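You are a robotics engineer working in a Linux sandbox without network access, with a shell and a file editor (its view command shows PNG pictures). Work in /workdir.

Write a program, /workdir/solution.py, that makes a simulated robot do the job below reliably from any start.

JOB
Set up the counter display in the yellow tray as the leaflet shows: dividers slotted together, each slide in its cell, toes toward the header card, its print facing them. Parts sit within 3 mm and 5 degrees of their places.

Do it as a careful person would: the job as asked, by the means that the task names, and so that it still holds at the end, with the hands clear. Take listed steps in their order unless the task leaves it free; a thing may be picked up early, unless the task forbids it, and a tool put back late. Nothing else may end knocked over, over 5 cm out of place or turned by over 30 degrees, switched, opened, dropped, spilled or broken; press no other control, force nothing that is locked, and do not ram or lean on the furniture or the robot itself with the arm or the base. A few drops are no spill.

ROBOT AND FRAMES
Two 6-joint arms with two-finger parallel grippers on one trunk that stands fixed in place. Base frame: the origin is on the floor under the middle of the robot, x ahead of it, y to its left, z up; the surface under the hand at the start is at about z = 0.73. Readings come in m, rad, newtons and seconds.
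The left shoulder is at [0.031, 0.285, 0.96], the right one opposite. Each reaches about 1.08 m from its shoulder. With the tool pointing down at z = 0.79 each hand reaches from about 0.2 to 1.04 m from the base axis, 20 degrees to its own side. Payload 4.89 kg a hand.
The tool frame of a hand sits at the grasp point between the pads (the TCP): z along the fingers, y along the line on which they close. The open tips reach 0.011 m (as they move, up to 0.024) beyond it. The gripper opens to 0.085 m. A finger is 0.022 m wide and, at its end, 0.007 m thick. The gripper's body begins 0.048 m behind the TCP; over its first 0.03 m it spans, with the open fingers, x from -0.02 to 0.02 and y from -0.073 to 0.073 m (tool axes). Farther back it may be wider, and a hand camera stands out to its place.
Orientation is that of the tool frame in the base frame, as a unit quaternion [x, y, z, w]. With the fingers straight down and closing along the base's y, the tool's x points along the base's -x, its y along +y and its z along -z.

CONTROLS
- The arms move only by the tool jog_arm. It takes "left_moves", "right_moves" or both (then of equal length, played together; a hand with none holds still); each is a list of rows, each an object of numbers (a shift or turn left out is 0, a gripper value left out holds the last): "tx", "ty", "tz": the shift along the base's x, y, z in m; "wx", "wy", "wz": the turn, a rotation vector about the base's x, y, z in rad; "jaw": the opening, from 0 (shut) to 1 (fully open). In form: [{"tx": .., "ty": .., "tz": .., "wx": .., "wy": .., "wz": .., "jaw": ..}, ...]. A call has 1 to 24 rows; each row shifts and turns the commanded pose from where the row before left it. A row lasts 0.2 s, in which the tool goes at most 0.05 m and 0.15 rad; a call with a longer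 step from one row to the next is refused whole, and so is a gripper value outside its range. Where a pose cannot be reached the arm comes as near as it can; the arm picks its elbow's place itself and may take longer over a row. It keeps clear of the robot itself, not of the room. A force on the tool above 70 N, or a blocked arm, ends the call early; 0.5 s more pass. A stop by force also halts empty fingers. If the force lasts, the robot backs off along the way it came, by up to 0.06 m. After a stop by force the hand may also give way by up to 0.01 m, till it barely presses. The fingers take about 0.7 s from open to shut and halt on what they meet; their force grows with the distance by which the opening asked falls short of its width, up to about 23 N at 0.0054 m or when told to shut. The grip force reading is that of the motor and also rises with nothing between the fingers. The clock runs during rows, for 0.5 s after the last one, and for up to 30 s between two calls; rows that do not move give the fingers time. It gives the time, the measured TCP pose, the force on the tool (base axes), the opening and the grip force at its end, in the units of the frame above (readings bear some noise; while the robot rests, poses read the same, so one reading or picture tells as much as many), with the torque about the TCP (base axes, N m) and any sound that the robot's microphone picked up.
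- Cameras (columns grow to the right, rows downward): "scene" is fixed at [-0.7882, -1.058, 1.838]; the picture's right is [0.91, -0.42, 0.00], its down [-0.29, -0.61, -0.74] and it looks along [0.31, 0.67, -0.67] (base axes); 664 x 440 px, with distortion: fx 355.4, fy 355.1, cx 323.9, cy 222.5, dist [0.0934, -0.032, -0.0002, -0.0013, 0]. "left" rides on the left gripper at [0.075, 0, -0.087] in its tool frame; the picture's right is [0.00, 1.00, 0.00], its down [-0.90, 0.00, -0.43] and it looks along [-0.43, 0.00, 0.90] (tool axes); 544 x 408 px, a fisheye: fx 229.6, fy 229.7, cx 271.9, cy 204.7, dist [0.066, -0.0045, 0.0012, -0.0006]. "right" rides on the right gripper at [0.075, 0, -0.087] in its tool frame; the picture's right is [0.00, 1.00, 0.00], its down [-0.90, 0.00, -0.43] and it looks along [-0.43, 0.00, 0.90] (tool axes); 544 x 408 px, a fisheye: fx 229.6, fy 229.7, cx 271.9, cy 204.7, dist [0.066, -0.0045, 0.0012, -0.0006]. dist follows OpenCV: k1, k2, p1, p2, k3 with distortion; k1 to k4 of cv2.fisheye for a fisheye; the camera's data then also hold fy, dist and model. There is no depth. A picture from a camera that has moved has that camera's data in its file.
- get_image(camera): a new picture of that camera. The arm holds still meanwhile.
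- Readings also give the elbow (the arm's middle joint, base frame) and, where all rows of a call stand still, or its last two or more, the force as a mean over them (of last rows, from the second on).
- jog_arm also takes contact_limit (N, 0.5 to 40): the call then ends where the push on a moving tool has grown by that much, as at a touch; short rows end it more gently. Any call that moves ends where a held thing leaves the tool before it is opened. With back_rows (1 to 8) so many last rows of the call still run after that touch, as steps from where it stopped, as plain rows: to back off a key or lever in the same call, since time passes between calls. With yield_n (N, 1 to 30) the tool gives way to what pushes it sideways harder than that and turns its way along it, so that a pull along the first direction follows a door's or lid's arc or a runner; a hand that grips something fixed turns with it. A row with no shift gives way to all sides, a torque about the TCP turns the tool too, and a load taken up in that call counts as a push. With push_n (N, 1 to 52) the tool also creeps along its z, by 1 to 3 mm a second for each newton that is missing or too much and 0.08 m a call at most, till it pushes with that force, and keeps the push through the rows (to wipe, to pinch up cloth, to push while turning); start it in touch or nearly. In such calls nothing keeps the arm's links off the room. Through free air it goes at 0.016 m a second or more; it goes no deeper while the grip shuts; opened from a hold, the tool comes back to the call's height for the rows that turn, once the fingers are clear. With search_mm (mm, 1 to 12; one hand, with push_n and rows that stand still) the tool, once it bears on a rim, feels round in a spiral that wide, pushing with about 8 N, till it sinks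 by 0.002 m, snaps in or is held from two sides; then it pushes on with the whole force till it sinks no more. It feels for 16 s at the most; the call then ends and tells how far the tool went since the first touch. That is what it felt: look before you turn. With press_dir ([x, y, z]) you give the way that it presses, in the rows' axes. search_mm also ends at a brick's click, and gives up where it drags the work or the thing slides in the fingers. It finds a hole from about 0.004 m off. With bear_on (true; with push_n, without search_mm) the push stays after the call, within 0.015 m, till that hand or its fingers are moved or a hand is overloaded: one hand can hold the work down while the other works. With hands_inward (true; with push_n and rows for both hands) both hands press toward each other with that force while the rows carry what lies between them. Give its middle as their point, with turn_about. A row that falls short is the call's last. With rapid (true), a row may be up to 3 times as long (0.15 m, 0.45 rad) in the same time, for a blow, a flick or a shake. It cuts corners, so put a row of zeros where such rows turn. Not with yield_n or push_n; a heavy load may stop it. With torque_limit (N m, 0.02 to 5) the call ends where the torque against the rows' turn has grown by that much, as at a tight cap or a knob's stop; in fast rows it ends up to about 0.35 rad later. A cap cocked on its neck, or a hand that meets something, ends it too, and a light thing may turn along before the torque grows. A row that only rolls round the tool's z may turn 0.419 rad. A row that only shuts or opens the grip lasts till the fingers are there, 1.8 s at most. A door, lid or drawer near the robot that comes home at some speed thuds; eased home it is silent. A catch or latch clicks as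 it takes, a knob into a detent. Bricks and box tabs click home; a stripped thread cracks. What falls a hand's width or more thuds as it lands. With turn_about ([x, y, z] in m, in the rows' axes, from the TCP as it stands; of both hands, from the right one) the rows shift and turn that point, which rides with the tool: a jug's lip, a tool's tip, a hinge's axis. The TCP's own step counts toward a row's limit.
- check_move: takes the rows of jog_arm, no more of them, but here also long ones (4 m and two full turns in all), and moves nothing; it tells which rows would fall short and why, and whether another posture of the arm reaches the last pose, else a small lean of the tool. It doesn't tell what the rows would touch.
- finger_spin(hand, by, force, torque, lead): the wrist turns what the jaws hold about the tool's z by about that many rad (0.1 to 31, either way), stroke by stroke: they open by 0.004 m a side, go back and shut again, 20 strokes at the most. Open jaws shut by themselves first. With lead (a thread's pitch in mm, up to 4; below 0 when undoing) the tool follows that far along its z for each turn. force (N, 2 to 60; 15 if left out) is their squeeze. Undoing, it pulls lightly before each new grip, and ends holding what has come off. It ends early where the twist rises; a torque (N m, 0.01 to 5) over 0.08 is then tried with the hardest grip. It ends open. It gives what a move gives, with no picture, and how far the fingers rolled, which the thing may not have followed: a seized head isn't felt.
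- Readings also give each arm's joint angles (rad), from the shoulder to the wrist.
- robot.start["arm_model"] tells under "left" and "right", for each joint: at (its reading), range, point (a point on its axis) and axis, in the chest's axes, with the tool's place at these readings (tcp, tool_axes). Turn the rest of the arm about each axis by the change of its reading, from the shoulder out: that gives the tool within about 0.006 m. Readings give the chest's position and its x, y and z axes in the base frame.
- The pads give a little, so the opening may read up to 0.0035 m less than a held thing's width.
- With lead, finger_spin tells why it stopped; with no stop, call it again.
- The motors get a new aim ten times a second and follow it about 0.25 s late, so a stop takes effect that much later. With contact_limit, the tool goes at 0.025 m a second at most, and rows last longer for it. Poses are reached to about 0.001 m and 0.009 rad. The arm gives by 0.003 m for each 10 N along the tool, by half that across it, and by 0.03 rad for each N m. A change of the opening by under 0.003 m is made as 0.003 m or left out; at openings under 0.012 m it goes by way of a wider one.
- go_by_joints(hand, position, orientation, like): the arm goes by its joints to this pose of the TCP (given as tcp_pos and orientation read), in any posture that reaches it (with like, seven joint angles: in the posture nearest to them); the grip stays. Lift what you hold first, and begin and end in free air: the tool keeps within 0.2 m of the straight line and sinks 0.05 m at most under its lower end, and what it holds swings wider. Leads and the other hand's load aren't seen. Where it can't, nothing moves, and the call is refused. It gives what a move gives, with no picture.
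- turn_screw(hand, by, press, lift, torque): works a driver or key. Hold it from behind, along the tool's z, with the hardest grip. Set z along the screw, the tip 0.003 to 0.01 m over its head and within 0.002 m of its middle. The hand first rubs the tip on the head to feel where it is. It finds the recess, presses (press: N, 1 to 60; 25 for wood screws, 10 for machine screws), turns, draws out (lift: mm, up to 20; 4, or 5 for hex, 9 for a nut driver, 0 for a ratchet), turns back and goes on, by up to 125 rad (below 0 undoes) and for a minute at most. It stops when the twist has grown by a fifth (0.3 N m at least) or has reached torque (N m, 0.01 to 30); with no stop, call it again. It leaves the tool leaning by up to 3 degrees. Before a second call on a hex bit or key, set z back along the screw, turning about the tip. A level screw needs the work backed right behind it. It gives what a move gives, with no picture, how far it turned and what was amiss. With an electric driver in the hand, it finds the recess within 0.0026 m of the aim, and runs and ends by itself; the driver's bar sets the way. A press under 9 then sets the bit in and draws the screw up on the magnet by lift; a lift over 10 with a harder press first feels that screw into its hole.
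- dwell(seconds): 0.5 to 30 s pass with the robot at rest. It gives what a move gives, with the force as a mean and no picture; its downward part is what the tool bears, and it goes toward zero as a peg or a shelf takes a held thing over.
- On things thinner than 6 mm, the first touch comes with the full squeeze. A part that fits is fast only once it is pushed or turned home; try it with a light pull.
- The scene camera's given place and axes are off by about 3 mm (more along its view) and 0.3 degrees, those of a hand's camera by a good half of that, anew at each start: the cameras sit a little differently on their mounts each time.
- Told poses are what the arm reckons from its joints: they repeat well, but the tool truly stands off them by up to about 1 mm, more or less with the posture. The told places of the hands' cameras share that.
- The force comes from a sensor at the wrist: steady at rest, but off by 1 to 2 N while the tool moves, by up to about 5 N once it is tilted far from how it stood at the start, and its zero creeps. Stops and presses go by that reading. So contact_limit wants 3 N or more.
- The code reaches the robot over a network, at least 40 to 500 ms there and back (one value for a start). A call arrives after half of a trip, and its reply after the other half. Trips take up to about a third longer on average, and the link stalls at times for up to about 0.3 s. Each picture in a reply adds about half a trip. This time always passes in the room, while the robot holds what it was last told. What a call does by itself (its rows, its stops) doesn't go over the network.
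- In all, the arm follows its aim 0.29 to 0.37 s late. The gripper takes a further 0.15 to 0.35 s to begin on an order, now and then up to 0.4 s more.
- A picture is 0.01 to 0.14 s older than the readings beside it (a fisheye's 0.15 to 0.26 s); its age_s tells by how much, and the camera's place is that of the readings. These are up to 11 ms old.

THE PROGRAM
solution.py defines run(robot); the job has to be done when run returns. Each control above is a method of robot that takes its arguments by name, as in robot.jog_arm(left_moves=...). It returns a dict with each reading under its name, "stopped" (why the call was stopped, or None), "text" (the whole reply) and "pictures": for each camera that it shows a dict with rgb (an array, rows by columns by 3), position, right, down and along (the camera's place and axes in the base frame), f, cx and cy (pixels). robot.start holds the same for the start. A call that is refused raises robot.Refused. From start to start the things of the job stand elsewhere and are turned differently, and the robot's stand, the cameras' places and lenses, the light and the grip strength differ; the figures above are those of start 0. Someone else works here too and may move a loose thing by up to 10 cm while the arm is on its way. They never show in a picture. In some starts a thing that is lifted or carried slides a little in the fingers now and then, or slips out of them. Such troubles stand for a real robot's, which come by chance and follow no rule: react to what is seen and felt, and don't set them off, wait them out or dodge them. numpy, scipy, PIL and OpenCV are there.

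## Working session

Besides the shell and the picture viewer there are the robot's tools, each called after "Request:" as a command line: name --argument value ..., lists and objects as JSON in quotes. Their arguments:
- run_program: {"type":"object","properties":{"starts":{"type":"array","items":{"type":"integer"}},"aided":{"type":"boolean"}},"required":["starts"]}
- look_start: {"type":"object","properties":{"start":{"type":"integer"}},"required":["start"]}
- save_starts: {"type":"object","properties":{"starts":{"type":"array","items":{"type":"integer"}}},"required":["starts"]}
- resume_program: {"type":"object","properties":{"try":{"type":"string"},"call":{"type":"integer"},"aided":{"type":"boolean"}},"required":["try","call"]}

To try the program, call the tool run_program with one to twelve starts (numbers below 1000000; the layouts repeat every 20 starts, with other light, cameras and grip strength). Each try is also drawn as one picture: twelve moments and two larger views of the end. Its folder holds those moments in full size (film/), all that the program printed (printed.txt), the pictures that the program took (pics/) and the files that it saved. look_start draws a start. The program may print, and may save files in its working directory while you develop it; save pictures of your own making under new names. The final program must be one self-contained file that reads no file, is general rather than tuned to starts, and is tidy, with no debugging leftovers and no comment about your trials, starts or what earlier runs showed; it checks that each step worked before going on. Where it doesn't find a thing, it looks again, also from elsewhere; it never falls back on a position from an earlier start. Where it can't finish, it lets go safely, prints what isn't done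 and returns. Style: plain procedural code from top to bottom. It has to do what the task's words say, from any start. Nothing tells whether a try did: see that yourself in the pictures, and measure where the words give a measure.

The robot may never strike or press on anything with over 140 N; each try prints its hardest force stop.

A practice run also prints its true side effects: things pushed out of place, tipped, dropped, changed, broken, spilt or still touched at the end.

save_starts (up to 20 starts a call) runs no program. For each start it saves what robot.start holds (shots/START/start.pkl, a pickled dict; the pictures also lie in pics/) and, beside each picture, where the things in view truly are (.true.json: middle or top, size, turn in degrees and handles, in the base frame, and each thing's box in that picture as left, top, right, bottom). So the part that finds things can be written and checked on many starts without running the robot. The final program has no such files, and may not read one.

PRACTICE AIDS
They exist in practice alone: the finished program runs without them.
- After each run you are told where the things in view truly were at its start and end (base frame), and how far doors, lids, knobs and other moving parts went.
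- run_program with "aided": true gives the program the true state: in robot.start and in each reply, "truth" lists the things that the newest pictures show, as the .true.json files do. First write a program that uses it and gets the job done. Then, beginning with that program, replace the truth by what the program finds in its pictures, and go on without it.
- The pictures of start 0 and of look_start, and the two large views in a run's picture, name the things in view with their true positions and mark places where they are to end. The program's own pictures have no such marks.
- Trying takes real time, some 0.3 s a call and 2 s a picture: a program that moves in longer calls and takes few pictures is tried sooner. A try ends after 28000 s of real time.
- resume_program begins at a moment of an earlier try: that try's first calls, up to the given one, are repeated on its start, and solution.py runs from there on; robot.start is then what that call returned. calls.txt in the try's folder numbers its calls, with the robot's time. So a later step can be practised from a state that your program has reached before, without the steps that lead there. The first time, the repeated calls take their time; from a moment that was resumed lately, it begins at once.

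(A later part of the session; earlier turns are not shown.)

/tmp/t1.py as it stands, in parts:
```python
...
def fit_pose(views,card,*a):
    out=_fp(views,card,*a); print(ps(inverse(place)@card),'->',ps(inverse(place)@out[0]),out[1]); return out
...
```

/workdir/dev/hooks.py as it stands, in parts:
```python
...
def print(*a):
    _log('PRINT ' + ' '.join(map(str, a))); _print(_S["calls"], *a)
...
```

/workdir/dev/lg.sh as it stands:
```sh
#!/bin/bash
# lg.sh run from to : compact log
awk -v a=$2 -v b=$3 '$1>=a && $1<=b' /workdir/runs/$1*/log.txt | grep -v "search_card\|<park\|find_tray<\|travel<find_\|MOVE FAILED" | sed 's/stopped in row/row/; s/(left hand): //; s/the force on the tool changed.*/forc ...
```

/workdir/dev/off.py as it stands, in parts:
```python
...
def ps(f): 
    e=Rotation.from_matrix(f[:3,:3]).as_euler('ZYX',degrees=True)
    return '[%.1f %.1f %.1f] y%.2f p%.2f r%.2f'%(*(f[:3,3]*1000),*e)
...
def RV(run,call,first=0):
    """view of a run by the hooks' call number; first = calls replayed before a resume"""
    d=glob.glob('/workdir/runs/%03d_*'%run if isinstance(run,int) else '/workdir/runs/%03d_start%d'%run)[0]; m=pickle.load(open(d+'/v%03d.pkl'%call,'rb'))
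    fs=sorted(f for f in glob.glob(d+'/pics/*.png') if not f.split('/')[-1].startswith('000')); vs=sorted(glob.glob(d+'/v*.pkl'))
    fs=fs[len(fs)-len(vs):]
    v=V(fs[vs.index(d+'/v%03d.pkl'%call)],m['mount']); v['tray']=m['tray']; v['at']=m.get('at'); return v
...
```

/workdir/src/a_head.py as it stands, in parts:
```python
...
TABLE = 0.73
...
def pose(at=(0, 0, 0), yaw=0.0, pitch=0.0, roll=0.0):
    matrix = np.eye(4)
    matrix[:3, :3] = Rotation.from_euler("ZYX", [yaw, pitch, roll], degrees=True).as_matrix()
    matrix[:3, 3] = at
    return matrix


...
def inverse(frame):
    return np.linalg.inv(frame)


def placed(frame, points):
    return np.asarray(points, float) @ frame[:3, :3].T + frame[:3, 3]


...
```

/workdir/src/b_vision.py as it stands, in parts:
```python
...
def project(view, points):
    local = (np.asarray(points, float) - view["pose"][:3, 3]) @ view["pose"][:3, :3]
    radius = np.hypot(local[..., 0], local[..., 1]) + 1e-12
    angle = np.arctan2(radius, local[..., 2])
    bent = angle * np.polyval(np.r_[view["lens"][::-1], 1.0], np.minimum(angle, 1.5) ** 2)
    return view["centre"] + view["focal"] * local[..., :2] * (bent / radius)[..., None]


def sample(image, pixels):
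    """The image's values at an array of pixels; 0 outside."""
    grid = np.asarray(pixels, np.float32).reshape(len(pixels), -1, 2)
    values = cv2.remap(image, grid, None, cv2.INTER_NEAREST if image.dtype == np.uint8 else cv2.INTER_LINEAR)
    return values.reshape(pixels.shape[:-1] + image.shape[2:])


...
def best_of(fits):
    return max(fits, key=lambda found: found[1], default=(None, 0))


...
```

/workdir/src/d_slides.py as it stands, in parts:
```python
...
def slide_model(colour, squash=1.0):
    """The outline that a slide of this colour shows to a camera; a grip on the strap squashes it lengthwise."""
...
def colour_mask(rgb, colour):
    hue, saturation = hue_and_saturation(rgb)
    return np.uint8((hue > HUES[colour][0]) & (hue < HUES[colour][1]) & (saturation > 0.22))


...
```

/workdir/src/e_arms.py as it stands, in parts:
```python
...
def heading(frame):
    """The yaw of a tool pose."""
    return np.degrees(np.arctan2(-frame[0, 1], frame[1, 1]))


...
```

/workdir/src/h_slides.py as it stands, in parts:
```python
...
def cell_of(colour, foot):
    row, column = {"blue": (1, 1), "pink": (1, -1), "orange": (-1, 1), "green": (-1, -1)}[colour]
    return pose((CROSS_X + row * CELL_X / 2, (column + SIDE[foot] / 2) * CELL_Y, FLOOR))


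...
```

```bash
cd /workdir; dev/lg.sh 020_start213 271 470 170 | grep -v "see_tray\|set_jaws\|let_go" | head -150
```

```text
271  620 look_down_on: LOOK right orange [0.818, -0.009, 0.756] y90 t0
271  620 settle_slide: fit [819.3 -8.7 734.0] y178.9 sh0.95 intray [-76.5 100.0 4.0] y0.5
271  620 === 13 set_slide ('orange',)
273  625 find_slide: LOOK right 
273  625 find_slide: orange 
276  634 find_slide: LOOK right 
276  634 find_slide: orange [863.9 -115.0 730.0] y-3.2 | [819.6 -6.8 730.0] y-180.0
277  636 travel: r [852.1 -89.8 809.8] h87.1 F[-0.5, 0.2, -1.1] w85.2 g0.1 
278  636 look_down_on: LOOK right 
278  636 read_slide: fit [862.0 -115.1 730.0] y-3.8 sh0.89 intray [-122.2 205.2 0.0] y177.8
278  636 read_slide: WORD L0.22 R0.72
279  639 take_slide: r [875.5 -114.3 805.1] h86.3 F[-0.8, 0.8, -0.9] w66.4 g0.0 
280  642 feel: r [875.5 -114.3 772.3] h86.3 F[-0.4, 0.6, -0.8] w66.4 g0.0 
281  644 grasp: r [876.5 -114.4 775.7] h86.3 F[0.6, 1.1, 4.8] w30.8 g13.3 
282  646 travel: r [874.2 -114.3 835.0] h85.3 F[-0.7, 0.4, -1.3] w27.2 g0.0 STOP row 4 (right hand): the held thing left the tool
282  646 PRINT Trying again: the right hand did not get to its place (row 4 (right hand): the held thing left the tool
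288  666 find_stray: LOOK right 
290  672 find_stray: LOOK right 
292  677 find_stray: LOOK right 
292  677 find_stray: STRAY [819.1 -12.2 741.3] y178.1 p3.7 r22.3
293  684 travel: r [803.5 3.2 821.2] h88.0 F[-0.6, 0.4, -0.7] w66.0 g0.0 
294  686 take_slide: r [803.5 3.0 813.1] h88.4 F[0.0, 0.9, -0.1] w66.0 g0.0 
295  689 feel: r [803.3 3.0 780.8] h87.9 F[-0.3, 0.7, -0.3] w66.0 g0.1 
296  691 grasp: r [804.0 2.7 781.9] h87.9 F[-0.5, 0.8, 2.6] w32.4 g18.8 
297  694 travel: r [803.0 54.2 838.5] h88.4 F[0.3, 0.3, -1.0] w32.4 g19.3 
298  694 see_slide: LOOK right orange [0.816, 0.053, 0.809] y90 t23
298  694 see_slide: fit [816.5 51.6 795.2] y179.0 p0.2 r-0.1 sh0.15 intray [-72.5 39.7 65.2] y0.6 p0.2 r-0.1
298  694 see_slide: fit [817.3 61.1 786.9] y-176.4 p-1.8 r-16.7 sh0.55 intray [-73.0 30.2 56.9] y5.2 p-1.8 r-16.7
299  697 carry_slide: r [803.7 66.6 826.0] h84.0 F[-0.4, 0.6, -1.0] w32.4 g19.1 
300  700 feel: r [802.6 67.3 788.0] h84.0 F[0.4, 0.9, -0.8] w32.4 g18.4 
301  700 see_slide: LOOK right orange [0.816, 0.056, 0.761] y86 t6
301  700 see_slide: fit [818.6 59.9 737.1] y178.7 r0.1 sh0.51 intray [-74.4 31.2 7.1] y0.3 r0.1
301  700 see_slide: fit [817.5 62.5 731.9] y178.3 p0.6 r-4.7 sh0.81 intray [-73.2 28.6 1.9] y-0.1 p0.6 r-4.7
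302  703 feel: r [803.7 62.9 790.9] h84.0 F[0.2, 0.9, -0.9] w32.4 g18.6 
303  704 feel: r [804.6 62.8 791.5] h84.0 F[0.0, 0.6, -0.9] w32.4 g18.8 
307  716 travel: r [818.2 26.8 814.9] h-91.4 F[0.7, 0.5, -1.0] w85.2 g0.1 
308  716 look_down_on: LOOK right orange [0.816, 0.057, 0.756] y88 t0
308  716 settle_slide: fit [817.7 57.3 734.0] y177.3 sh0.95 intray [-73.2 33.9 4.0] y-1.1
309  718 take_slide: r [804.3 54.6 809.0] h-92.7 F[0.7, 0.1, -1.1] w66.4 g0.0 
310  721 feel: r [804.1 54.5 778.3] h-92.7 F[0.6, 0.5, -1.0] w66.4 g0.0 
311  724 grasp: r [804.5 54.4 780.0] h-92.6 F[0.4, 0.7, 2.9] w31.2 g15.3 
312  725 feel: r [805.6 54.9 780.0] h-91.5 F[-0.4, 0.1, 1.3] w31.2 g15.2 
313  725 see_slide: LOOK right orange [0.819, 0.058, 0.757] y88 t2
313  725 see_slide: fit [819.3 58.2 737.0] y178.5 r0.4 sh0.74 intray [-74.4 32.6 7.0] y0.0 r0.4
314  727 feel: r [806.0 54.8 780.0] h-91.6 F[0.8, 0.5, -0.7] w31.2 g15.3 STOP row 3 (right hand): force
315  728 feel: r [806.0 54.8 780.0] h-91.5 F[0.9, 0.9, -0.6] w31.2 g15.2 STOP row 4 (right hand): force
316  730 feel: r [805.9 54.5 780.0] h-91.5 F[0.9, 0.6, -0.7] w31.2 g15.2 STOP row 4 (right hand): force
319  736 travel: r [818.7 26.6 813.0] h-91.5 F[0.8, 0.8, -0.9] w85.2 g0.0 
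320  736 look_down_on: LOOK right 
320  736 settle_slide: fit [820.9 58.5 734.0] y177.6 sh0.90 intray [-75.9 32.8 4.0] y-0.9
320  736 === 14 set_slide ('green',)
322  741 find_slide: LOOK right 
322  741 find_slide: green [685.0 -185.3 730.0] y-9.4 | [839.2 -272.6 730.0] y-5.0
324  749 travel: r [690.9 -154.2 808.6] h80.9 F[-1.0, 0.1, -0.4] w85.2 g0.0 
325  749 look_down_on: LOOK right 
325  749 read_slide: fit [684.8 -186.6 730.0] y-8.6 sh0.97 intray [53.6 281.5 0.0] y172.9
325  749 read_slide: WORD L0.79 R0.47
326  751 take_slide: r [698.4 -185.4 805.8] h81.4 F[-0.8, 0.1, -0.6] w66.4 g0.1 
327  754 feel: r [699.0 -185.4 773.4] h81.4 F[-0.7, 0.3, -0.1] w66.4 g0.0 
328  757 grasp: r [699.8 -185.1 775.5] h81.5 F[-1.1, 1.2, 4.4] w31.2 g15.9 
330  765 travel: r [806.2 121.9 837.6] h-91.5 F[0.6, 0.1, -1.7] w31.2 g15.3 
331  765 see_slide: LOOK right green s[0.82, 0.125, 0.815] y88 t2
331  765 see_slide: fit [820.1 126.0 793.6] y177.5 p0.6 r1.0 sh0.75 intray [-73.4 -34.6 63.6] y-1.0 p0.6 r1.0
332  767 carry_slide: r [808.6 119.3 820.4] h-90.6 F[0.5, 0.4, -1.6] w31.2 g15.1 
333  770 feel: r [808.5 119.3 781.1] h-90.6 F[0.7, 0.4, -1.3] w31.2 g15.0 
334  770 see_slide: LOOK right green s[0.822, 0.123, 0.759] y89 t2
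334  770 see_slide: fit [821.9 123.9 737.4] y178.7 p-0.1 r0.4 sh0.58 intray [-75.0 -32.5 7.4] y0.2 p-0.1 r0.4
334  770 see_slide: fit [823.4 123.6 736.9] y178.4 p1.1 r2.5 sh0.76 intray [-76.5 -32.2 6.9] y-0.0 p1.1 r2.5
335  772 feel: r [807.7 120.3 780.0] h-90.6 F[1.4, 0.7, 0.4] w31.2 g15.7 
336  773 feel: r [807.1 120.2 779.9] h-90.6 F[2.1, 0.0, 1.5] w31.2 g15.5 
339  779 travel: r [821.1 93.8 813.6] h-91.5 F[0.5, 0.3, -0.9] w85.2 g0.0 
340  779 look_down_on: LOOK right green s[0.821, 0.125, 0.756] y89 t0
340  779 settle_slide: fit [821.9 125.1 734.0] y178.9 sh1.00 intray [-75.3 -33.5 4.0] y0.4
340  779 === 15 set_slide ('green',)
342  785 find_slide: LOOK right 
342  785 find_slide: green [839.3 -272.9 730.0] y-5.0
344  792 travel: r [842.5 -242.1 810.9] h84.7 F[-0.9, 0.1, -0.5] w85.2 g0.1 
345  792 look_down_on: LOOK right 
345  792 read_slide: fit [838.3 -273.2 730.0] y-4.3 sh0.98 intray [-101.9 364.1 0.0] y177.2
345  792 read_slide: WORD L0.34 R0.69
346  794 take_slide: r [852.3 -271.1 805.7] h86.0 F[-0.8, 0.1, -1.2] w66.4 g0.1 
347  797 feel: r [852.5 -270.9 772.9] h85.5 F[-1.0, 0.1, -0.3] w66.4 g0.1 
348  800 grasp: r [853.3 -270.4 774.6] h85.6 F[0.6, -0.8, 3.7] w31.2 g15.8 
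350  808 travel: r [809.0 188.9 837.7] h-91.3 F[0.3, 0.4, -1.4] w30.8 g15.1 
351  808 see_slide: LOOK right green s[0.823, 0.192, 0.816] y88 t3
351  808 see_slide: fit [822.8 193.4 794.3] y178.2 p0.2 r0.9 sh0.51 intray [-74.5 -102.1 64.3] y-0.3 p0.2 r0.9
351  808 see_slide: fit [825.6 193.5 795.4] y177.4 p-2.2 r-1.9 sh0.78 intray [-77.2 -102.2 65.4] y-1.0 p-2.2 r-1.9
352  810 carry_slide: r [804.6 187.9 817.9] h-90.3 F[0.8, 0.1, -1.1] w30.8 g15.8 
353  814 feel: r [805.5 187.7 780.7] h-90.3 F[0.1, 1.0, -1.3] w30.8 g15.3 STOP row 12 (right hand): force
354  814 see_slide: LOOK right green s[0.82, 0.19, 0.76] y89 t6
354  814 see_slide: fit [823.5 190.0 738.7] y178.6 p-0.1 r0.2 sh0.86 intray [-75.2 -99.0 8.7] y0.1 p-0.1 r0.2
355  815 feel: r [805.7 188.0 780.6] h-90.3 F[0.3, 0.8, -0.6] w30.8 g15.8 STOP row 3 (right hand): force
356  817 feel: r [805.6 188.0 780.6] h-90.3 F[0.5, 1.2, -0.6] w30.8 g15.1 STOP row 3 (right hand): force
357  818 feel: r [805.6 188.1 780.6] h-90.3 F[0.0, 0.5, 0.0] w30.8 g15.6 STOP row 3 (right hand): force
360  824 travel: r [822.2 160.1 813.7] h-91.5 F[0.0, 0.6, -0.9] w85.2 g0.1 
361  824 look_down_on: LOOK right green s[0.82, 0.191, 0.756] y91 t0
361  824 settle_slide: fit [821.1 191.5 734.0] y-178.8 sh0.91 intray [-73.0 -100.2 4.0] y2.8
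362  826 take_slide: r [807.6 188.1 809.3] h-88.9 F[0.7, -0.2, -1.2] w66.4 g0.0 
363  829 feel: r [807.8 188.1 777.4] h-88.4 F[-0.1, 0.2, -1.2] w66.4 g0.1 
364  831 grasp: r [807.6 187.8 778.9] h-88.4 F[0.1, 0.7, 2.5] w31.2 g14.9 
365  833 feel: r [809.4 189.0 779.2] h-91.7 F[-0.4, 0.2, -0.8] w31.2 g15.1 
366  833 see_slide: LOOK right green s[0.823, 0.192, 0.758] y88 t3
366  833 see_slide: fit [823.0 192.3 735.6] y178.8 p-0.1 r0.4 sh0.53 intray [-74.6 -101.2 5.6] y0.4 p-0.1 r0.4
366  833 see_slide: fit [825.5 192.4 736.8] y179.0 p0.4 r-1.1 sh0.88 intray [-77.1 -101.4 6.8] y0.6 p0.4 r-1.1
367  835 feel: r [808.2 188.3 779.3] h-92.2 F[-0.1, 0.2, -0.6] w31.2 g14.8 STOP row 4 (right hand): force
368  836 feel: r [808.1 188.3 779.4] h-92.2 F[0.6, 0.4, -0.9] w31.2 g14.7 STOP row 3 (right hand): force
369  838 feel: r [807.8 188.3 779.4] h-92.2 F[0.4, 0.3, -0.3] w31.2 g14.5 STOP row 4 (right hand): force
372  844 travel: r [823.1 160.3 813.7] h-91.8 F[0.4, 0.7, -0.7] w85.2 g0.1 
373  844 look_down_on: LOOK right 
373  844 settle_slide: fit [823.2 191.3 734.0] y178.4 sh0.89 intray [-75.0 -100.2 4.0] y-0.0
373  844 === 16 check_slides ()
374  847 travel: r [742.5 1.8 889.8] h-91.4 F[0.6, 0.2, -0.6] w85.2 g0.1 
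375  847 check_slides: LOOK right 
375  847 check_slides: fit [671.5 62.0 734.0] y-178.4 sh0.98 intray [73.4 33.6 4.0] y3.1
376  850 travel: r [674.0 31.0 813.2] h-91.4 F[0.5, 0.5, -0.1] w85.2 g0.0 
377  850 look_down_on: LOOK right 
377  850 settle_slide: fit [672.5 61.8 734.0] y-179.1 sh0.87 intray [72.0 33.3 4.0] y2.4
377  850 check_slides: fit [670.3 -3.8 734.0] y-179.8 sh0.95 intray [72.5 98.9 4.0] y1.8
378  853 travel: r [669.9 -36.7 814.0] h-91.8 F[0.7, 0.3, -0.9] w85.2 g0.1 
379  853 look_down_on: LOOK right 
379  853 settle_slide: fit [670.5 -4.4 734.0] y-179.6 sh0.92 intray [72.4 99.7 4.0] y2.0
379  853 check_slides: fit [675.9 129.1 734.0] y178.7 sh0.89 intray [70.8 -33.9 4.0] y0.3
379  853 check_slides: fit [675.7 195.2 734.0] y-178.3 sh0.59 intray [72.9 -99.9 4.0] y3.3
380  856 travel: r [676.8 164.8 813.5] h-91.8 F[0.5, 0.8, -0.8] w85.2 g0.0 
381  856 look_down_on: LOOK right 
381  856 settle_slide: fit [676.2 194.8 734.0] y179.8 sh0.93 intray [72.2 -100.0 4.0] y1.4
381  856 check_slides: fit [815.0 -4.4 734.0] y177.1 sh0.22 intray [-72.1 95.2 4.0] y-1.3
382  860 travel: r [817.0 -41.2 813.4] h-91.4 F[1.1, 0.3, -0.7] w85.2 g0.2 
383  860 look_down_on: LOOK right 
383  860 settle_slide: fit [818.0 -5.1 734.0] y177.5 sh0.06 intray [-74.7 96.6 4.0] y-0.9
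383  860 PRINT Trying again: the orange slide is not lying in its cell.
389  879 find_stray: LOOK right 
391  885 find_stray: LOOK right 
393  890 find_stray: LOOK right 
393  890 find_stray: STRAY [819.0 54.2 756.3] y-177.9 p-18.2 r9.1
395  905 travel: l [818.7 61.1 839.3] h92.2 F[-0.1, -1.1, 1.4] w66.4 g0.2 
396  906 take_slide: l [818.5 60.4 831.2] h92.0 F[0.6, -1.5, 1.3] w66.4 g0.1 
397  909 feel: l [818.6 60.7 798.7] h92.0 F[-0.5, -1.3, 2.0] w66.4 g0.0 
398  911 grasp: l [818.6 60.5 799.0] h92.2 F[-0.2, -1.0, 1.5] w28.4 g0.2 
399  912 grasp: l [818.6 60.6 798.9] h92.2 F[0.1, -1.3, 1.7] w28.4 g0.0 
400  914 PRINT Trying again: the left fingers did not get hold.
406  934 find_stray: LOOK right 
408  940 find_stray: LOOK right 
410  945 find_stray: LOOK right 
410  945 find_stray: STRAY [817.3 59.4 734.2] y179.5 p1.6 r-0.4
411  952 travel: r [802.6 59.3 814.3] h89.7 F[-0.5, 0.3, -0.5] w66.4 g0.0 
412  953 take_slide: r [802.5 59.2 807.4] h89.7 F[-0.2, 0.6, -0.2] w66.4 g0.1 
413  956 feel: r [802.2 59.8 774.7] h89.7 F[-0.3, 0.3, -0.5] w66.4 g0.0 
414  959 grasp: r [802.4 60.0 776.3] h89.6 F[-0.5, 0.2, 1.6] w31.2 g16.0 
415  962 travel: r [802.1 -11.0 835.4] h88.4 F[-0.1, 0.2, -0.7] w31.2 g15.6 
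```

```bash
cd /workdir; grep -H "STRAY" runs/*/log.txt | grep -v "^runs/021" | cut -c1-130; cat > dev/straybench.py <<'E'
exec(open('/workdir/dev/off.py').read())
import re
def cases():
    for f in sorted(glob.glob('/workdir/runs/0[12]*/log.txt')):
        d=os.path.dirname(f); L=open(f).read().split('\n'); run=(int(d.split('/')[-1][:3]),int(d.split('start')[-1]))
        for i,l in enumerate(L):
            if 'STRAY' in l:
                calls=[int(x.split()[0]) for x in L[:i] if 'LOOK' in x][-3:]
                steps=[x for x in L[:i] if '===' in x]
                yield run,calls,l,steps[-1] if steps else ''
if __name__=='__main__':
    for c in cases(): print(c)
E
python3 dev/straybench.py | cut -c1-200
```

```text
runs/012_start13/log.txt:213  462 find_stray<fetch_stray: STRAY [681.5 104.2 775.8] y-114.9 p8.1 r13.0
runs/012_start13/log.txt:228  500 find_stray<fetch_stray: STRAY [687.9 -102.7 728.6] y-173.1 p1.1 r-0.1
runs/012_start13/log.txt:313  706 find_stray<fetch_stray: STRAY [863.4 -114.3 729.3] y-1.4 p1.7 r1.3
runs/012_start13/log.txt:365  825 find_stray<fetch_stray: STRAY [827.6 191.1 733.0] y-179.8 p2.1 r-1.0
runs/012_start13/log.txt:382  875 find_stray<fetch_stray: STRAY [837.6 -272.8 729.2] y-4.3 p2.3 r1.3
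runs/012_start13/log.txt:411  950 find_stray<fetch_stray: STRAY [828.5 191.7 732.7] y-180.0 p2.3 r-0.9
runs/012_start13/log.txt:428 1000 find_stray<fetch_stray: STRAY [837.9 -273.4 729.2] y-4.5 p2.2 r-0.3
runs/012_start13/log.txt:448 1060 find_stray<fetch_stray: STRAY [806.7 97.4 763.7] y-155.0 p-19.8 r37.8
runs/012_start13/log.txt:459 1092 find_stray<fetch_stray: STRAY [806.9 97.4 764.1] y-155.0 p-19.9 r38.4
runs/012_start2/log.txt:228  535 find_stray<fetch_stray: STRAY [684.1 90.2 732.7] y2.0 p-0.3 r-1.4
runs/012_start2/log.txt:244  588 find_stray<fetch_stray: STRAY [681.2 -100.8 768.3] y55.3 p2.4 r-1.7
runs/012_start2/log.txt:260  637 find_stray<fetch_stray: STRAY [703.5 -475.3 729.2] y166.1 p1.8 r-1.0
runs/012_start2/log.txt:280  697 find_stray<fetch_stray: STRAY [681.4 -217.5 743.9] y75.7 p17.1 r-1.7
runs/012_start2/log.txt:293  739 find_stray<fetch_stray: STRAY [681.7 -217.8 743.9] y75.9 p17.0 r-2.4
runs/012_start2/log.txt:308  785 find_stray<fetch_stray: STRAY [704.2 -475.4 728.8] y165.2 p1.7 r-2.1
runs/013_start101/log.txt:227  541 find_stray<set_slide: STRAY [637.4 -331.4 742.1] y-15.3 p-6.7 r14.8
runs/013_start104/log.txt:179  426 find_stray<set_slide: STRAY [673.5 -126.5 729.3] y3.5 p1.5 r-4.6
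runs/013_start104/log.txt:219  522 find_stray<set_slide: STRAY [657.4 257.8 734.4] y-4.9 p2.5 r-4.4
runs/013_start104/log.txt:273  645 find_stray<set_slide: STRAY [481.1 -48.0 728.6] y15.9 p1.7 r-1.5
runs/013_start104/log.txt:382  882 find_stray<set_slide: STRAY [503.3 134.2 732.1] y-5.8 p1.6 r0.1
runs/013_start104/log.txt:399  932 find_stray<set_slide: STRAY [502.6 134.7 731.8] y-6.5 p0.9 r1.8
runs/013_start106/log.txt:277  684 find_stray<set_slide: STRAY [885.2 -401.9 728.6] y4.2 p1.5 r1.5
runs/020_start205/log.txt:286  669 find_stray<set_slide: STRAY [796.7 -44.9 729.2] y-4.4 p2.1 r-0.6
runs/020_start205/log.txt:304  725 find_stray<set_slide: STRAY [729.8 -59.4 729.7] y-5.9 p2.2 r0.3
runs/020_start205/log.txt:420  970 find_stray<set_slide: STRAY [620.5 253.9 734.1] y-175.1 p1.5 r0.7
runs/020_start208/log.txt:167  447 find_stray<set_slide: STRAY [798.9 -108.9 734.3] y-7.1 p1.7 r0.2
runs/020_start208/log.txt:222  586 find_stray<set_slide: STRAY [944.6 -460.1 729.2] y-2.3 p1.6 r-0.5
runs/020_start213/log.txt:292  677 find_stray<set_slide: STRAY [819.1 -12.2 741.3] y178.1 p3.7 r22.3
runs/020_start213/log.txt:393  890 find_stray<set_slide: STRAY [819.0 54.2 756.3] y-177.9 p-18.2 r9.1
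runs/020_start213/log.txt:410  945 find_stray<set_slide: STRAY [817.3 59.4 734.2] y179.5 p1.6 r-0.4
runs/020_start213/log.txt:439 1018 find_stray<set_slide: STRAY [816.5 -10.3 733.6] y176.5 p2.3 r1.1
runs/020_start213/log.txt:474 1100 find_stray<set_slide: STRAY [844.8 -112.4 730.3] y-5.7 p1.5 r3.4
runs/020_start213/log.txt:492 1154 find_stray<set_slide: STRAY [818.6 52.2 757.5] y-177.9 p-17.9 r10.8
runs/020_start213/log.txt:509 1209 find_stray<set_slide: STRAY [816.8 57.5 734.0] y-179.0 p1.8 r-0.8
runs/020_start213/log.txt:538 1282 find_stray<set_slide: STRAY [818.2 -10.1 733.6] y178.3 p2.1 r-0.7
((12, 13), [209, 211, 213], '213  462 find_stray<fetch_stray: STRAY [681.5 104.2 775.8] y-114.9 p8.1 r13.0', "192  401 === 10 set_slide ('pink',)")
((12, 13), [224, 226, 228], '228  500 find_stray<fetch_stray: STRAY [687.9 -102.7 728.6] y-173.1 p1.1 r-0.1', "192  401 === 10 set_slide ('pink',)")
((12, 13), [309, 311, 313], '313  706 find_stray<fetch_stray: STRAY [863.4 -114.3 729.3] y-1.4 p1.7 r1.3', "282  626 === 12 set_slide ('orange',)")
((12, 13), [361, 363, 365], '365  825 find_stray<fetch_stray: STRAY [827.6 191.1 733.0] y-179.8 p2.1 r-1.0', "337  757 === 13 set_slide ('green',)")
((12, 13), [378, 380, 382], '382  875 find_stray<fetch_stray: STRAY [837.6 -272.8 729.2] y-4.3 p2.3 r1.3', "337  757 === 13 set_slide ('green',)")
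((12, 13), [407, 409, 411], '411  950 find_stray<fetch_stray: STRAY [828.5 191.7 732.7] y-180.0 p2.3 r-0.9', "337  757 === 13 set_slide ('green',)")
((12, 13), [424, 426, 428], '428 1000 find_stray<fetch_stray: STRAY [837.9 -273.4 729.2] y-4.5 p2.2 r-0.3', "337  757 === 13 set_slide ('green',)")
((12, 13), [444, 446, 448], '448 1060 find_stray<fetch_stray: STRAY [806.7 97.4 763.7] y-155.0 p-19.8 r37.8', "337  757 === 13 set_slide ('green',)")
((12, 13), [455, 457, 459], '459 1092 find_stray<fetch_stray: STRAY [806.9 97.4 764.1] y-155.0 p-19.9 r38.4', "337  757 === 13 set_slide ('green',)")
((12, 2), [224, 226, 228], '228  535 find_stray<fetch_stray: STRAY [684.1 90.2 732.7] y2.0 p-0.3 r-1.4', "206  474 === 11 set_slide ('orange',)")
((12, 2), [240, 242, 244], '244  588 find_stray<fetch_stray: STRAY [681.2 -100.8 768.3] y55.3 p2.4 r-1.7', "206  474 === 11 set_slide ('orange',)")
((12, 2), [256, 258, 260], '260  637 find_stray<fetch_stray: STRAY [703.5 -475.3 729.2] y166.1 p1.8 r-1.0', "206  474 === 11 set_slide ('orange',)")
((12, 2), [276, 278, 280], '280  697 find_stray<fetch_stray: STRAY [681.4 -217.5 743.9] y75.7 p17.1 r-1.7', "206  474 === 11 set_slide ('orange',)")
((12, 2), [289, 291, 293], '293  739 find_stray<fetch_stray: STRAY [681.7 -217.8 743.9] y75.9 p17.0 r-2.4', "206  474 === 11 set_slide ('orange',)")
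((12, 2), [304, 306, 308], '308  785 find_stray<fetch_stray: STRAY [704.2 -475.4 728.8] y165.2 p1.7 r-2.1', "206  474 === 11 set_slide ('orange',)")
((13, 101), [223, 225, 227], '227  541 find_stray<set_slide: STRAY [637.4 -331.4 742.1] y-15.3 p-6.7 r14.8', "201  469 === 12 set_slide ('orange',)")
((13, 104), [175, 177, 179], '179  426 find_stray<set_slide: STRAY [673.5 -126.5 729.3] y3.5 p1.5 r-4.6', "157  364 === 9 set_slide ('blue',)")
((13, 104), [215, 217, 219], '219  522 find_stray<set_slide: STRAY [657.4 257.8 734.4] y-4.9 p2.5 r-4.4', "157  364 === 9 set_slide ('blue',)")
((13, 104), [269, 271, 273], '273  645 find_stray<set_slide: STRAY [481.1 -48.0 728.6] y15.9 p1.7 r-1.5', "251  586 === 11 set_slide ('pink',)")
((13, 104), [378, 380, 382], '382  882 find_stray<set_slide: STRAY [503.3 134.2 732.1] y-5.8 p1.6 r0.1', "351  809 === 15 set_slide ('green',)")
((13, 104), [395, 397, 399], '399  932 find_stray<set_slide: STRAY [502.6 134.7 731.8] y-6.5 p0.9 r1.8', "351  809 === 15 set_slide ('green',)")
((13, 106), [273, 275, 277], '277  684 find_stray<set_slide: STRAY [885.2 -401.9 728.6] y4.2 p1.5 r1.5', "259  632 === 14 set_slide ('green',)")
((20, 205), [282, 284, 286], '286  669 find_stray<set_slide: STRAY [796.7 -44.9 729.2] y-4.4 p2.1 r-0.6', "265  611 === 13 set_slide ('orange',)")
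((20, 205), [300, 302, 304], '304  725 find_stray<set_slide: STRAY [729.8 -59.4 729.7] y-5.9 p2.2 r0.3', "265  611 === 13 set_slide ('orange',)")
((20, 205), [416, 418, 420], '420  970 find_stray<set_slide: STRAY [620.5 253.9 734.1] y-175.1 p1.5 r0.7', '380  891 === 16 check_slides ()')
((20, 208), [163, 165, 167], '167  447 find_stray<set_slide: STRAY [798.9 -108.9 734.3] y-7.1 p1.7 r0.2', "145  376 === 9 set_slide ('blue',)")
((20, 208), [218, 220, 222], '222  586 find_stray<set_slide: STRAY [944.6 -460.1 729.2] y-2.3 p1.6 r-0.5', "204  531 === 10 set_slide ('pink',)")
((20, 213), [288, 290, 292], '292  677 find_stray<set_slide: STRAY [819.1 -12.2 741.3] y178.1 p3.7 r22.3', "271  620 === 13 set_slide ('orange',)")
((20, 213), [389, 391, 393], '393  890 find_stray<set_slide: STRAY [819.0 54.2 756.3] y-177.9 p-18.2 r9.1', '373  844 === 16 check_slides ()')
((20, 213), [406, 408, 410], '410  945 find_stray<set_slide: STRAY [817.3 59.4 734.2] y179.5 p1.6 r-0.4', '373  844 === 16 check_slides ()')
((20, 213), [435, 437, 439], '439 1018 find_stray<set_slide: STRAY [816.5 -10.3 733.6] y176.5 p2.3 r1.1', '373  844 === 16 check_slides ()')
((20, 213), [470, 472, 474], '474 1100 find_stray<set_slide: STRAY [844.8 -112.4 730.3] y-5.7 p1.5 r3.4', '373  844 === 16 check_slides ()')
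((20, 213), [488, 490, 492], '492 1154 find_stray<set_slide: STRAY [818.6 52.2 757.5] y-177.9 p-17.9 r10.8', '373  844 === 16 check_slides ()')
((20, 213), [505, 507, 509], '509 1209 find_stray<set_slide: STRAY [816.8 57.5 734.0] y-179.0 p1.8 r-0.8', '373  844 === 16 check_slides ()')
((20, 213), [534, 536, 538], '538 1282 find_stray<set_slide: STRAY [818.2 -10.1 733.6] y178.3 p2.1 r-0.7', '373  844 === 16 check_slides ()')
((21, 205), [41, 43, 45], ' 45  692 find_stray<set_slide: STRAY [768.9 59.8 733.6] y176.9 p1.3 r-0.5', " 39  678 === 0 set_slide ('orange',)")
((21, 205), [66, 68, 70], ' 70  749 find_stray<set_slide: STRAY [768.7 62.5 733.5] y-176.9 p1.6 r-0.3', " 64  735 === 1 set_slide ('orange',)")
((21, 205), [148, 150, 152], '152  902 find_stray<set_slide: STRAY [768.9 59.6 733.5] y176.7 p1.9 r-1.1', "146  888 === 2 set_slide ('orange',)")
((21, 205), [174, 176, 178], '178  961 find_stray<set_slide: STRAY [770.3 61.3 733.5] y178.8 p1.5 r-0.8', "172  947 === 3 set_slide ('orange',)")
((21, 205), [245, 247, 249], '249 1095 find_stray<set_slide: STRAY [768.8 59.6 733.4] y178.2 p1.5 r-0.1', "243 1081 === 4 set_slide ('orange',)")
((21, 205), [270, 272, 274], '274 1152 find_stray<set_slide: STRAY [769.0 61.4 733.4] y-179.8 p1.3 r-0.4', "268 1137 === 5 set_slide ('orange',)")
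((21, 205), [340, 342, 344], '344 1285 find_stray<set_slide: STRAY [768.7 60.4 733.5] y-179.4 p1.7 r-0.5', "338 1271 === 6 set_slide ('orange',)")
((21, 205), [365, 367, 369], '369 1340 find_stray<set_slide: STRAY [768.8 60.3 733.6] y-177.7 p1.7 r-0.8', "363 1326 === 7 set_slide ('orange',)")
```

```bash
cd /workdir; cat > dev/straybench.py <<'E'
exec(open('/workdir/dev/off.py').read())
import re
def cases():
    out=[]
    for f in sorted(glob.glob('/workdir/runs/0*/log.txt')):
        d=os.path.dirname(f); L=open(f).read().split('\n'); run=(int(d.split('/')[-1][:3]),int(d.split('start')[-1]))
        if run[0] in (21,): continue
        for i,l in enumerate(L):
            if 'STRAY' in l:
                calls=[int(x.split()[0]) for x in L[:i] if 'LOOK' in x][-3:]
                step=[x for x in L[:i] if '===' in x][-1]
                w=pickle.load(open(d+'/w%03d.pkl'%int(step.split()[0]),'rb'))
                m=re.search(r"\('(\w+)'",step)
                colour=m.group(1) if m else {213:'orange',205:'pink'}[run[1]]
                done=[s for s in w['done'] if s[0]==colour] if m else []
                out.append((run,calls,colour,done,l.split('STRAY')[1]))
    return out
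def load(c):
    run,calls,colour,done,_=c
    views=[RV(run,k) for k in calls]
    spots=[]
    for v in views:
        h=np.radians(heading(v['told']@np.diag([1,1,1,1]))) 
        a=v['told'][:3,2]; a=np.array([a[0],a[1],0]); 
        r=v['told'][:3,0]; d=np.array([-r[1],r[0],0]); d/=np.linalg.norm(d)
        spots.append(v['told'][:3,3]+0.11*d)
    near=np.median(spots,axis=0); near[2]=TABLE
    return views,colour,near,[views[0]['tray']@cell_of(*s) for s in done]
E
cat > /tmp/d.py <<'E'
exec(open('/workdir/dev/straybench.py').read())
from multiprocessing import Pool
def job(c):
    try: views,colour,near,others=load(c)
    except Exception as e: return '%s %s'%(c[:2],e)
    across, up = np.arange(-0.16, 0.16, 0.004), np.arange(0, 0.12, 0.004)
    grid = np.stack(np.meshgrid(across, across, up, indexing="ij"), -1) + (near[0], near[1], TABLE)
    solid = np.all([sample(colour_mask(view["rgb"], colour), project(view, grid)) for view in views], axis=0)
    for other in others:
        x, y, z = np.moveaxis(placed(inverse(other), grid), -1, 0)
        solid &= (np.abs(x) > 0.07) | (np.abs(y) > 0.03) | (z > np.where(x < -0.02, 0.03, 0.045))
    labels, count = label(solid)
    bodies = [grid[labels == k + 1] for k in range(count) if np.sum(labels == k + 1) > 300]
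    s='%s %s %s near %s was%s'%(c[0],c[1][-1],c[3],near[:2].round(3),c[4])
    for body in sorted(bodies, key=lambda body: np.linalg.norm((body.mean(axis=0) - near)[:2]))[:2]:
        axis = np.linalg.eigh(np.cov(body.T))[1][:, 2]
        yaw, pitch = np.degrees([np.arctan2(axis[1], axis[0]), -np.arcsin(axis[2])])
        starts = [pose(body.mean(axis=0), yaw, pitch, roll) @ pose(yaw=turn) @ pose((-0.003, 0, -0.016))
                  for roll in range(0, 360, 45) for turn in (0, 180)]
        fits = [fit_pose(views, start, slide_model(colour), [0.01] * 3 + [25, 10, 10], (12, 7, 4)) for start in starts]
        slide, share = fit_pose(views, best_of(fits)[0], slide_model(colour), [0.005] * 3 + [10, 5, 5])
        s+='\n    body %d %s -> %s sh%.2f'%(len(body),body.mean(0).round(3),ps(slide),share)
    return s
with Pool(2) as p:
    for s in p.imap(job,cases()): print(s,flush=True)
E
time python3 /tmp/d.py
```

```text
(12, 13) 213 [('pink', 'left')] near [0.713 0.106] was [681.5 104.2 775.8] y-114.9 p8.1 r13.0
    body 3821 [0.672 0.09  0.783] -> [681.2 104.0 775.3] y-114.85 p7.80 r11.89 sh0.81
(12, 13) 228 [('pink', 'left')] near [ 0.711 -0.106] was [687.9 -102.7 728.6] y-173.1 p1.1 r-0.1
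    body 2422 [ 0.672 -0.104  0.749] -> [687.9 -102.7 728.6] y-173.05 p1.12 r-0.13 sh0.93
(12, 13) 313 [('orange', 'left')] near [ 0.901 -0.114] was [863.4 -114.3 729.3] y-1.4 p1.7 r1.3
    body 3584 [ 0.865 -0.114  0.75 ] -> [863.4 -114.3 729.3] y-1.41 p1.78 r1.27 sh0.93
    body 1600 [ 0.838 -0.019  0.785] -> [826.6 -12.9 741.5] y179.19 p4.42 r22.37 sh0.53
(12, 13) 365 [] near [0.758 0.166] was [827.6 191.1 733.0] y-179.8 p2.1 r-1.0
    body 3822 [0.823 0.19  0.755] -> [827.4 191.0 733.1] y-179.68 p2.11 r-0.34 sh0.82
(12, 13) 382 [] near [ 0.888 -0.269] was [837.6 -272.8 729.2] y-4.3 p2.3 r1.3
    body 3279 [ 0.841 -0.273  0.749] -> [837.7 -272.7 729.2] y-4.28 p2.22 r2.09 sh0.95
    body 674 [ 0.737 -0.197  0.754] -> [709.0 -190.0 741.3] y93.97 p70.34 r105.73 sh0.41
(12, 13) 411 [] near [0.753 0.166] was [828.5 191.7 732.7] y-180.0 p2.3 r-0.9
    body 3839 [0.823 0.19  0.755] -> [828.4 191.5 732.7] y-179.90 p2.35 r0.18 sh0.84
(12, 13) 428 [] near [ 0.887 -0.27 ] was [837.9 -273.4 729.2] y-4.5 p2.2 r-0.3
    body 3245 [ 0.841 -0.273  0.749] -> [837.9 -273.3 729.2] y-4.51 p2.21 r0.29 sh0.97
    body 721 [ 0.736 -0.197  0.754] -> [709.0 -189.4 740.5] y97.21 p69.63 r109.25 sh0.42
(12, 13) 448 [] near [0.795 0.101] was [806.7 97.4 763.7] y-155.0 p-19.8 r37.8
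    body 4229 [0.801 0.104 0.769] -> [806.6 97.2 763.7] y-154.95 p-19.62 r37.76 sh0.97
(12, 13) 459 [] near [0.796 0.102] was [806.9 97.4 764.1] y-155.0 p-19.9 r38.4
    body 4204 [0.801 0.104 0.769] -> [806.9 97.3 764.0] y-154.93 p-19.81 r38.36 sh0.97
(12, 2) 228 [] near [0.731 0.082] was [684.1 90.2 732.7] y2.0 p-0.3 r-1.4
    body 5115 [0.689 0.088 0.758] -> [684.2 89.9 733.4] y2.91 p1.13 r-1.37 sh0.76
    body 5542 [0.756 0.207 0.773] -> [781.4 194.7 780.5] y21.55 p51.49 r-106.76 sh0.36
(12, 2) 244 [] near [ 0.73  -0.138] was [681.2 -100.8 768.3] y55.3 p2.4 r-1.7
    body 7066 [ 0.683 -0.095  0.773] -> [681.1 -100.7 768.2] y55.21 p2.20 r-1.31 sh0.87
    body 1151 [ 0.867 -0.204  0.753] -> [854.2 -186.9 764.7] y-31.19 p59.40 r33.90 sh0.44
(12, 2) 260 [] near [ 0.725 -0.47 ] was [703.5 -475.3 729.2] y166.1 p1.8 r-1.0
    body 3646 [ 0.7   -0.474  0.75 ] -> [703.5 -475.3 729.1] y166.07 p1.86 r-1.01 sh0.99
(12, 2) 280 [] near [ 0.732 -0.156] was [681.4 -217.5 743.9] y75.7 p17.1 r-1.7
    body 4813 [ 0.681 -0.215  0.76 ] -> [681.4 -217.5 743.9] y75.70 p17.07 r-1.74 sh0.91
    body 1157 [ 0.868 -0.205  0.752] -> [856.7 -189.2 762.6] y-24.71 p61.67 r43.26 sh0.45
(12, 2) 293 [] near [ 0.73  -0.156] was [681.7 -217.8 743.9] y75.9 p17.0 r-2.4
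    body 4851 [ 0.681 -0.214  0.76 ] -> [681.7 -217.8 743.9] y75.86 p16.97 r-2.45 sh0.91
    body 1103 [ 0.867 -0.205  0.752] -> [856.6 -189.4 763.2] y-25.03 p61.89 r42.77 sh0.42
(12, 2) 308 [] near [ 0.727 -0.471] was [704.2 -475.4 728.8] y165.2 p1.7 r-2.1
    body 3633 [ 0.701 -0.475  0.75 ] -> [704.2 -475.4 728.9] y165.18 p1.69 r-2.14 sh0.98
(13, 101) 227 [] near [ 0.692 -0.286] was [637.4 -331.4 742.1] y-15.3 p-6.7 r14.8
    body 4424 [ 0.64  -0.335  0.755] -> [637.4 -331.4 742.1] y-15.34 p-6.68 r14.76 sh0.94
    body 2168 [ 0.782 -0.166  0.749] -> [793.8 -156.4 731.3] y-6.51 p0.76 r-0.51 sh0.97
(13, 104) 179 [('blue', 'right')] near [ 0.709 -0.127] was [673.5 -126.5 729.3] y3.5 p1.5 r-4.6
    body 3524 [ 0.676 -0.126  0.749] -> [673.5 -126.5 729.3] y3.46 p1.50 r-4.55 sh0.95
(13, 104) 219 [('blue', 'right')] near [0.651 0.257] was [657.4 257.8 734.4] y-4.9 p2.5 r-4.4
    body 4008 [0.66  0.258 0.755] -> [657.4 257.8 734.6] y-4.94 p2.50 r-4.65 sh0.84
    body 359 [0.644 0.222 0.82 ] -> [645.1 240.4 825.6] y-15.70 p41.20 r83.55 sh0.31
(13, 104) 273 [('pink', 'left')] near [ 0.528 -0.049] was [481.1 -48.0 728.6] y15.9 p1.7 r-1.5
    body 3370 [ 0.484 -0.047  0.749] -> [481.1 -48.0 728.6] y15.89 p1.67 r-1.50 sh0.97
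(13, 104) 382 [('green', 'right')] near [0.539 0.135] was [503.3 134.2 732.1] y-5.8 p1.6 r0.1
    body 3573 [0.507 0.134 0.753] -> [503.3 134.2 732.1] y-5.79 p1.58 r0.16 sh0.86
(13, 104) 399 [('green', 'right')] near [0.539 0.135] was [502.6 134.7 731.8] y-6.5 p0.9 r1.8
    body 3532 [0.506 0.134 0.752] -> [502.5 133.7 732.9] y-6.13 p1.50 r-3.38 sh0.81
(13, 106) 277 [] near [ 0.893 -0.346] was [885.2 -401.9 728.6] y4.2 p1.5 r1.5
    body 3274 [ 0.888 -0.4    0.749] -> [885.2 -401.9 728.7] y4.26 p1.48 r1.52 sh0.98
    body 844 [ 0.745 -0.238  0.751] -> [720.1 -231.7 739.3] y89.53 p63.33 r93.17 sh0.39
(20, 205) 286 [('orange', 'left')] near [ 0.849 -0.039] was [796.7 -44.9 729.2] y-4.4 p2.1 r-0.6
    body 2627 [ 0.785 -0.042  0.749] -> [796.7 -44.9 729.2] y-4.40 p2.10 r-0.61 sh0.84
    body 1266 [0.79  0.049 0.785] -> [780.3 53.8 746.4] y-177.41 p0.18 r27.04 sh0.46
(20, 205) 304 [('orange', 'left')] near [ 0.848 -0.04 ] was [729.8 -59.4 729.7] y-5.9 p2.2 r0.3
    body 1379 [0.79  0.049 0.785] -> [776.0 53.7 744.4] y-177.38 p2.42 r25.23 sh0.43
    body 3477 [ 0.741 -0.06   0.751] -> [729.9 -59.4 729.7] y-5.92 p2.15 r0.50 sh0.96
(20, 205) 420 [] near [0.638 0.252] was [620.5 253.9 734.1] y-175.1 p1.5 r0.7
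    body 3198 [0.615 0.252 0.753] -> [620.5 253.9 734.1] y-175.05 p1.49 r0.68 sh0.91
    body 358 [0.607 0.214 0.817] -> [605.1 229.7 807.7] y-170.36 p12.50 r-72.97 sh0.27
(20, 208) 167 [('blue', 'right')] near [ 0.849 -0.064] was [798.9 -108.9 734.3] y-7.1 p1.7 r0.2
    body 3132 [ 0.804 -0.111  0.755] -> [798.9 -108.9 734.3] y-7.09 p1.78 r0.48 sh0.81
    body 434 [0.801 0.008 0.781] -> [805.5 16.4 760.8] y5.42 p6.18 r22.58 sh0.49
(20, 208) 222 [] near [ 0.972 -0.467] was [944.6 -460.1 729.2] y-2.3 p1.6 r-0.5
    body 3273 [ 0.948 -0.46   0.749] -> [944.6 -460.1 729.2] y-2.30 p1.61 r-0.50 sh0.96
(20, 213) 292 [('orange', 'left')] near [ 0.897 -0.115] was [819.1 -12.2 741.3] y178.1 p3.7 r22.3
    body 3714 [ 0.848 -0.113  0.75 ] -> [845.0 -112.8 729.3] y-5.74 p2.12 r-0.36 sh0.93
    body 1246 [ 0.837 -0.019  0.783] -> [819.1 -12.2 741.4] y178.18 p3.52 r22.05 sh0.56
(20, 213) 393 [] near [ 0.849 -0.007] was [819.0 54.2 756.3] y-177.9 p-18.2 r9.1
    body 4875 [0.818 0.057 0.759] -> [820.4 58.5 734.8] y177.59 p1.69 r-0.02 sh0.79
    body 3700 [ 0.847 -0.11   0.75 ] -> [844.8 -112.2 730.4] y-5.55 p1.11 r2.22 sh0.95
(20, 213) 410 [] near [0.822 0.054] was [817.3 59.4 734.2] y179.5 p1.6 r-0.4
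    body 5335 [0.815 0.057 0.76 ] -> [817.3 59.4 734.2] y179.54 p1.62 r-0.38 sh0.85
    body 1606 [ 0.832 -0.094  0.757] -> [844.9 -112.0 730.3] y-5.25 p0.76 r3.96 sh0.96
(20, 213) 439 [] near [0.819 0.056] was [816.5 -10.3 733.6] y176.5 p2.3 r1.1
    body 5997 [ 0.815 -0.01   0.763] -> [816.5 -10.4 733.5] y176.55 p2.34 r1.24 sh0.79
    body 1410 [ 0.83  -0.093  0.757] -> [844.5 -112.4 730.5] y-5.41 p0.85 r2.45 sh0.94
(20, 213) 474 [] near [ 0.852 -0.009] was [844.8 -112.4 730.3] y-5.7 p1.5 r3.4
    body 4687 [0.818 0.055 0.758] -> [820.4 56.2 734.7] y178.39 p2.07 r1.02 sh0.75
    body 2584 [ 0.849 -0.109  0.749] -> [844.8 -112.4 730.3] y-5.64 p1.51 r3.24 sh0.94
(20, 213) 492 [] near [ 0.85  -0.008] was [818.6 52.2 757.5] y-177.9 p-17.9 r10.8
    body 4693 [0.819 0.056 0.758] -> [820.4 56.5 734.5] y178.33 p1.79 r-0.06 sh0.76
    body 3670 [ 0.847 -0.111  0.75 ] -> [844.9 -112.3 730.3] y-5.44 p0.84 r3.69 sh0.93
(20, 213) 509 [] near [0.821 0.053] was [816.8 57.5 734.0] y-179.0 p1.8 r-0.8
    body 5324 [0.815 0.056 0.76 ] -> [816.8 57.5 734.0] y-179.05 p1.79 r-1.00 sh0.80
    body 1786 [ 0.833 -0.095  0.756] -> [844.8 -112.3 730.5] y-5.22 p0.62 r3.15 sh0.97
(20, 213) 538 [] near [0.818 0.057] was [818.2 -10.1 733.6] y178.3 p2.1 r-0.7
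    body 5959 [ 0.817 -0.01   0.762] -> [818.3 -10.2 733.5] y178.31 p2.13 r-0.23 sh0.80
    body 1185 [ 0.833 -0.092  0.757] -> [844.2 -112.6 730.4] y-5.33 p0.77 r1.59 sh0.94
real	1m13.134s
user	2m19.713s
sys	0m0.996s
```

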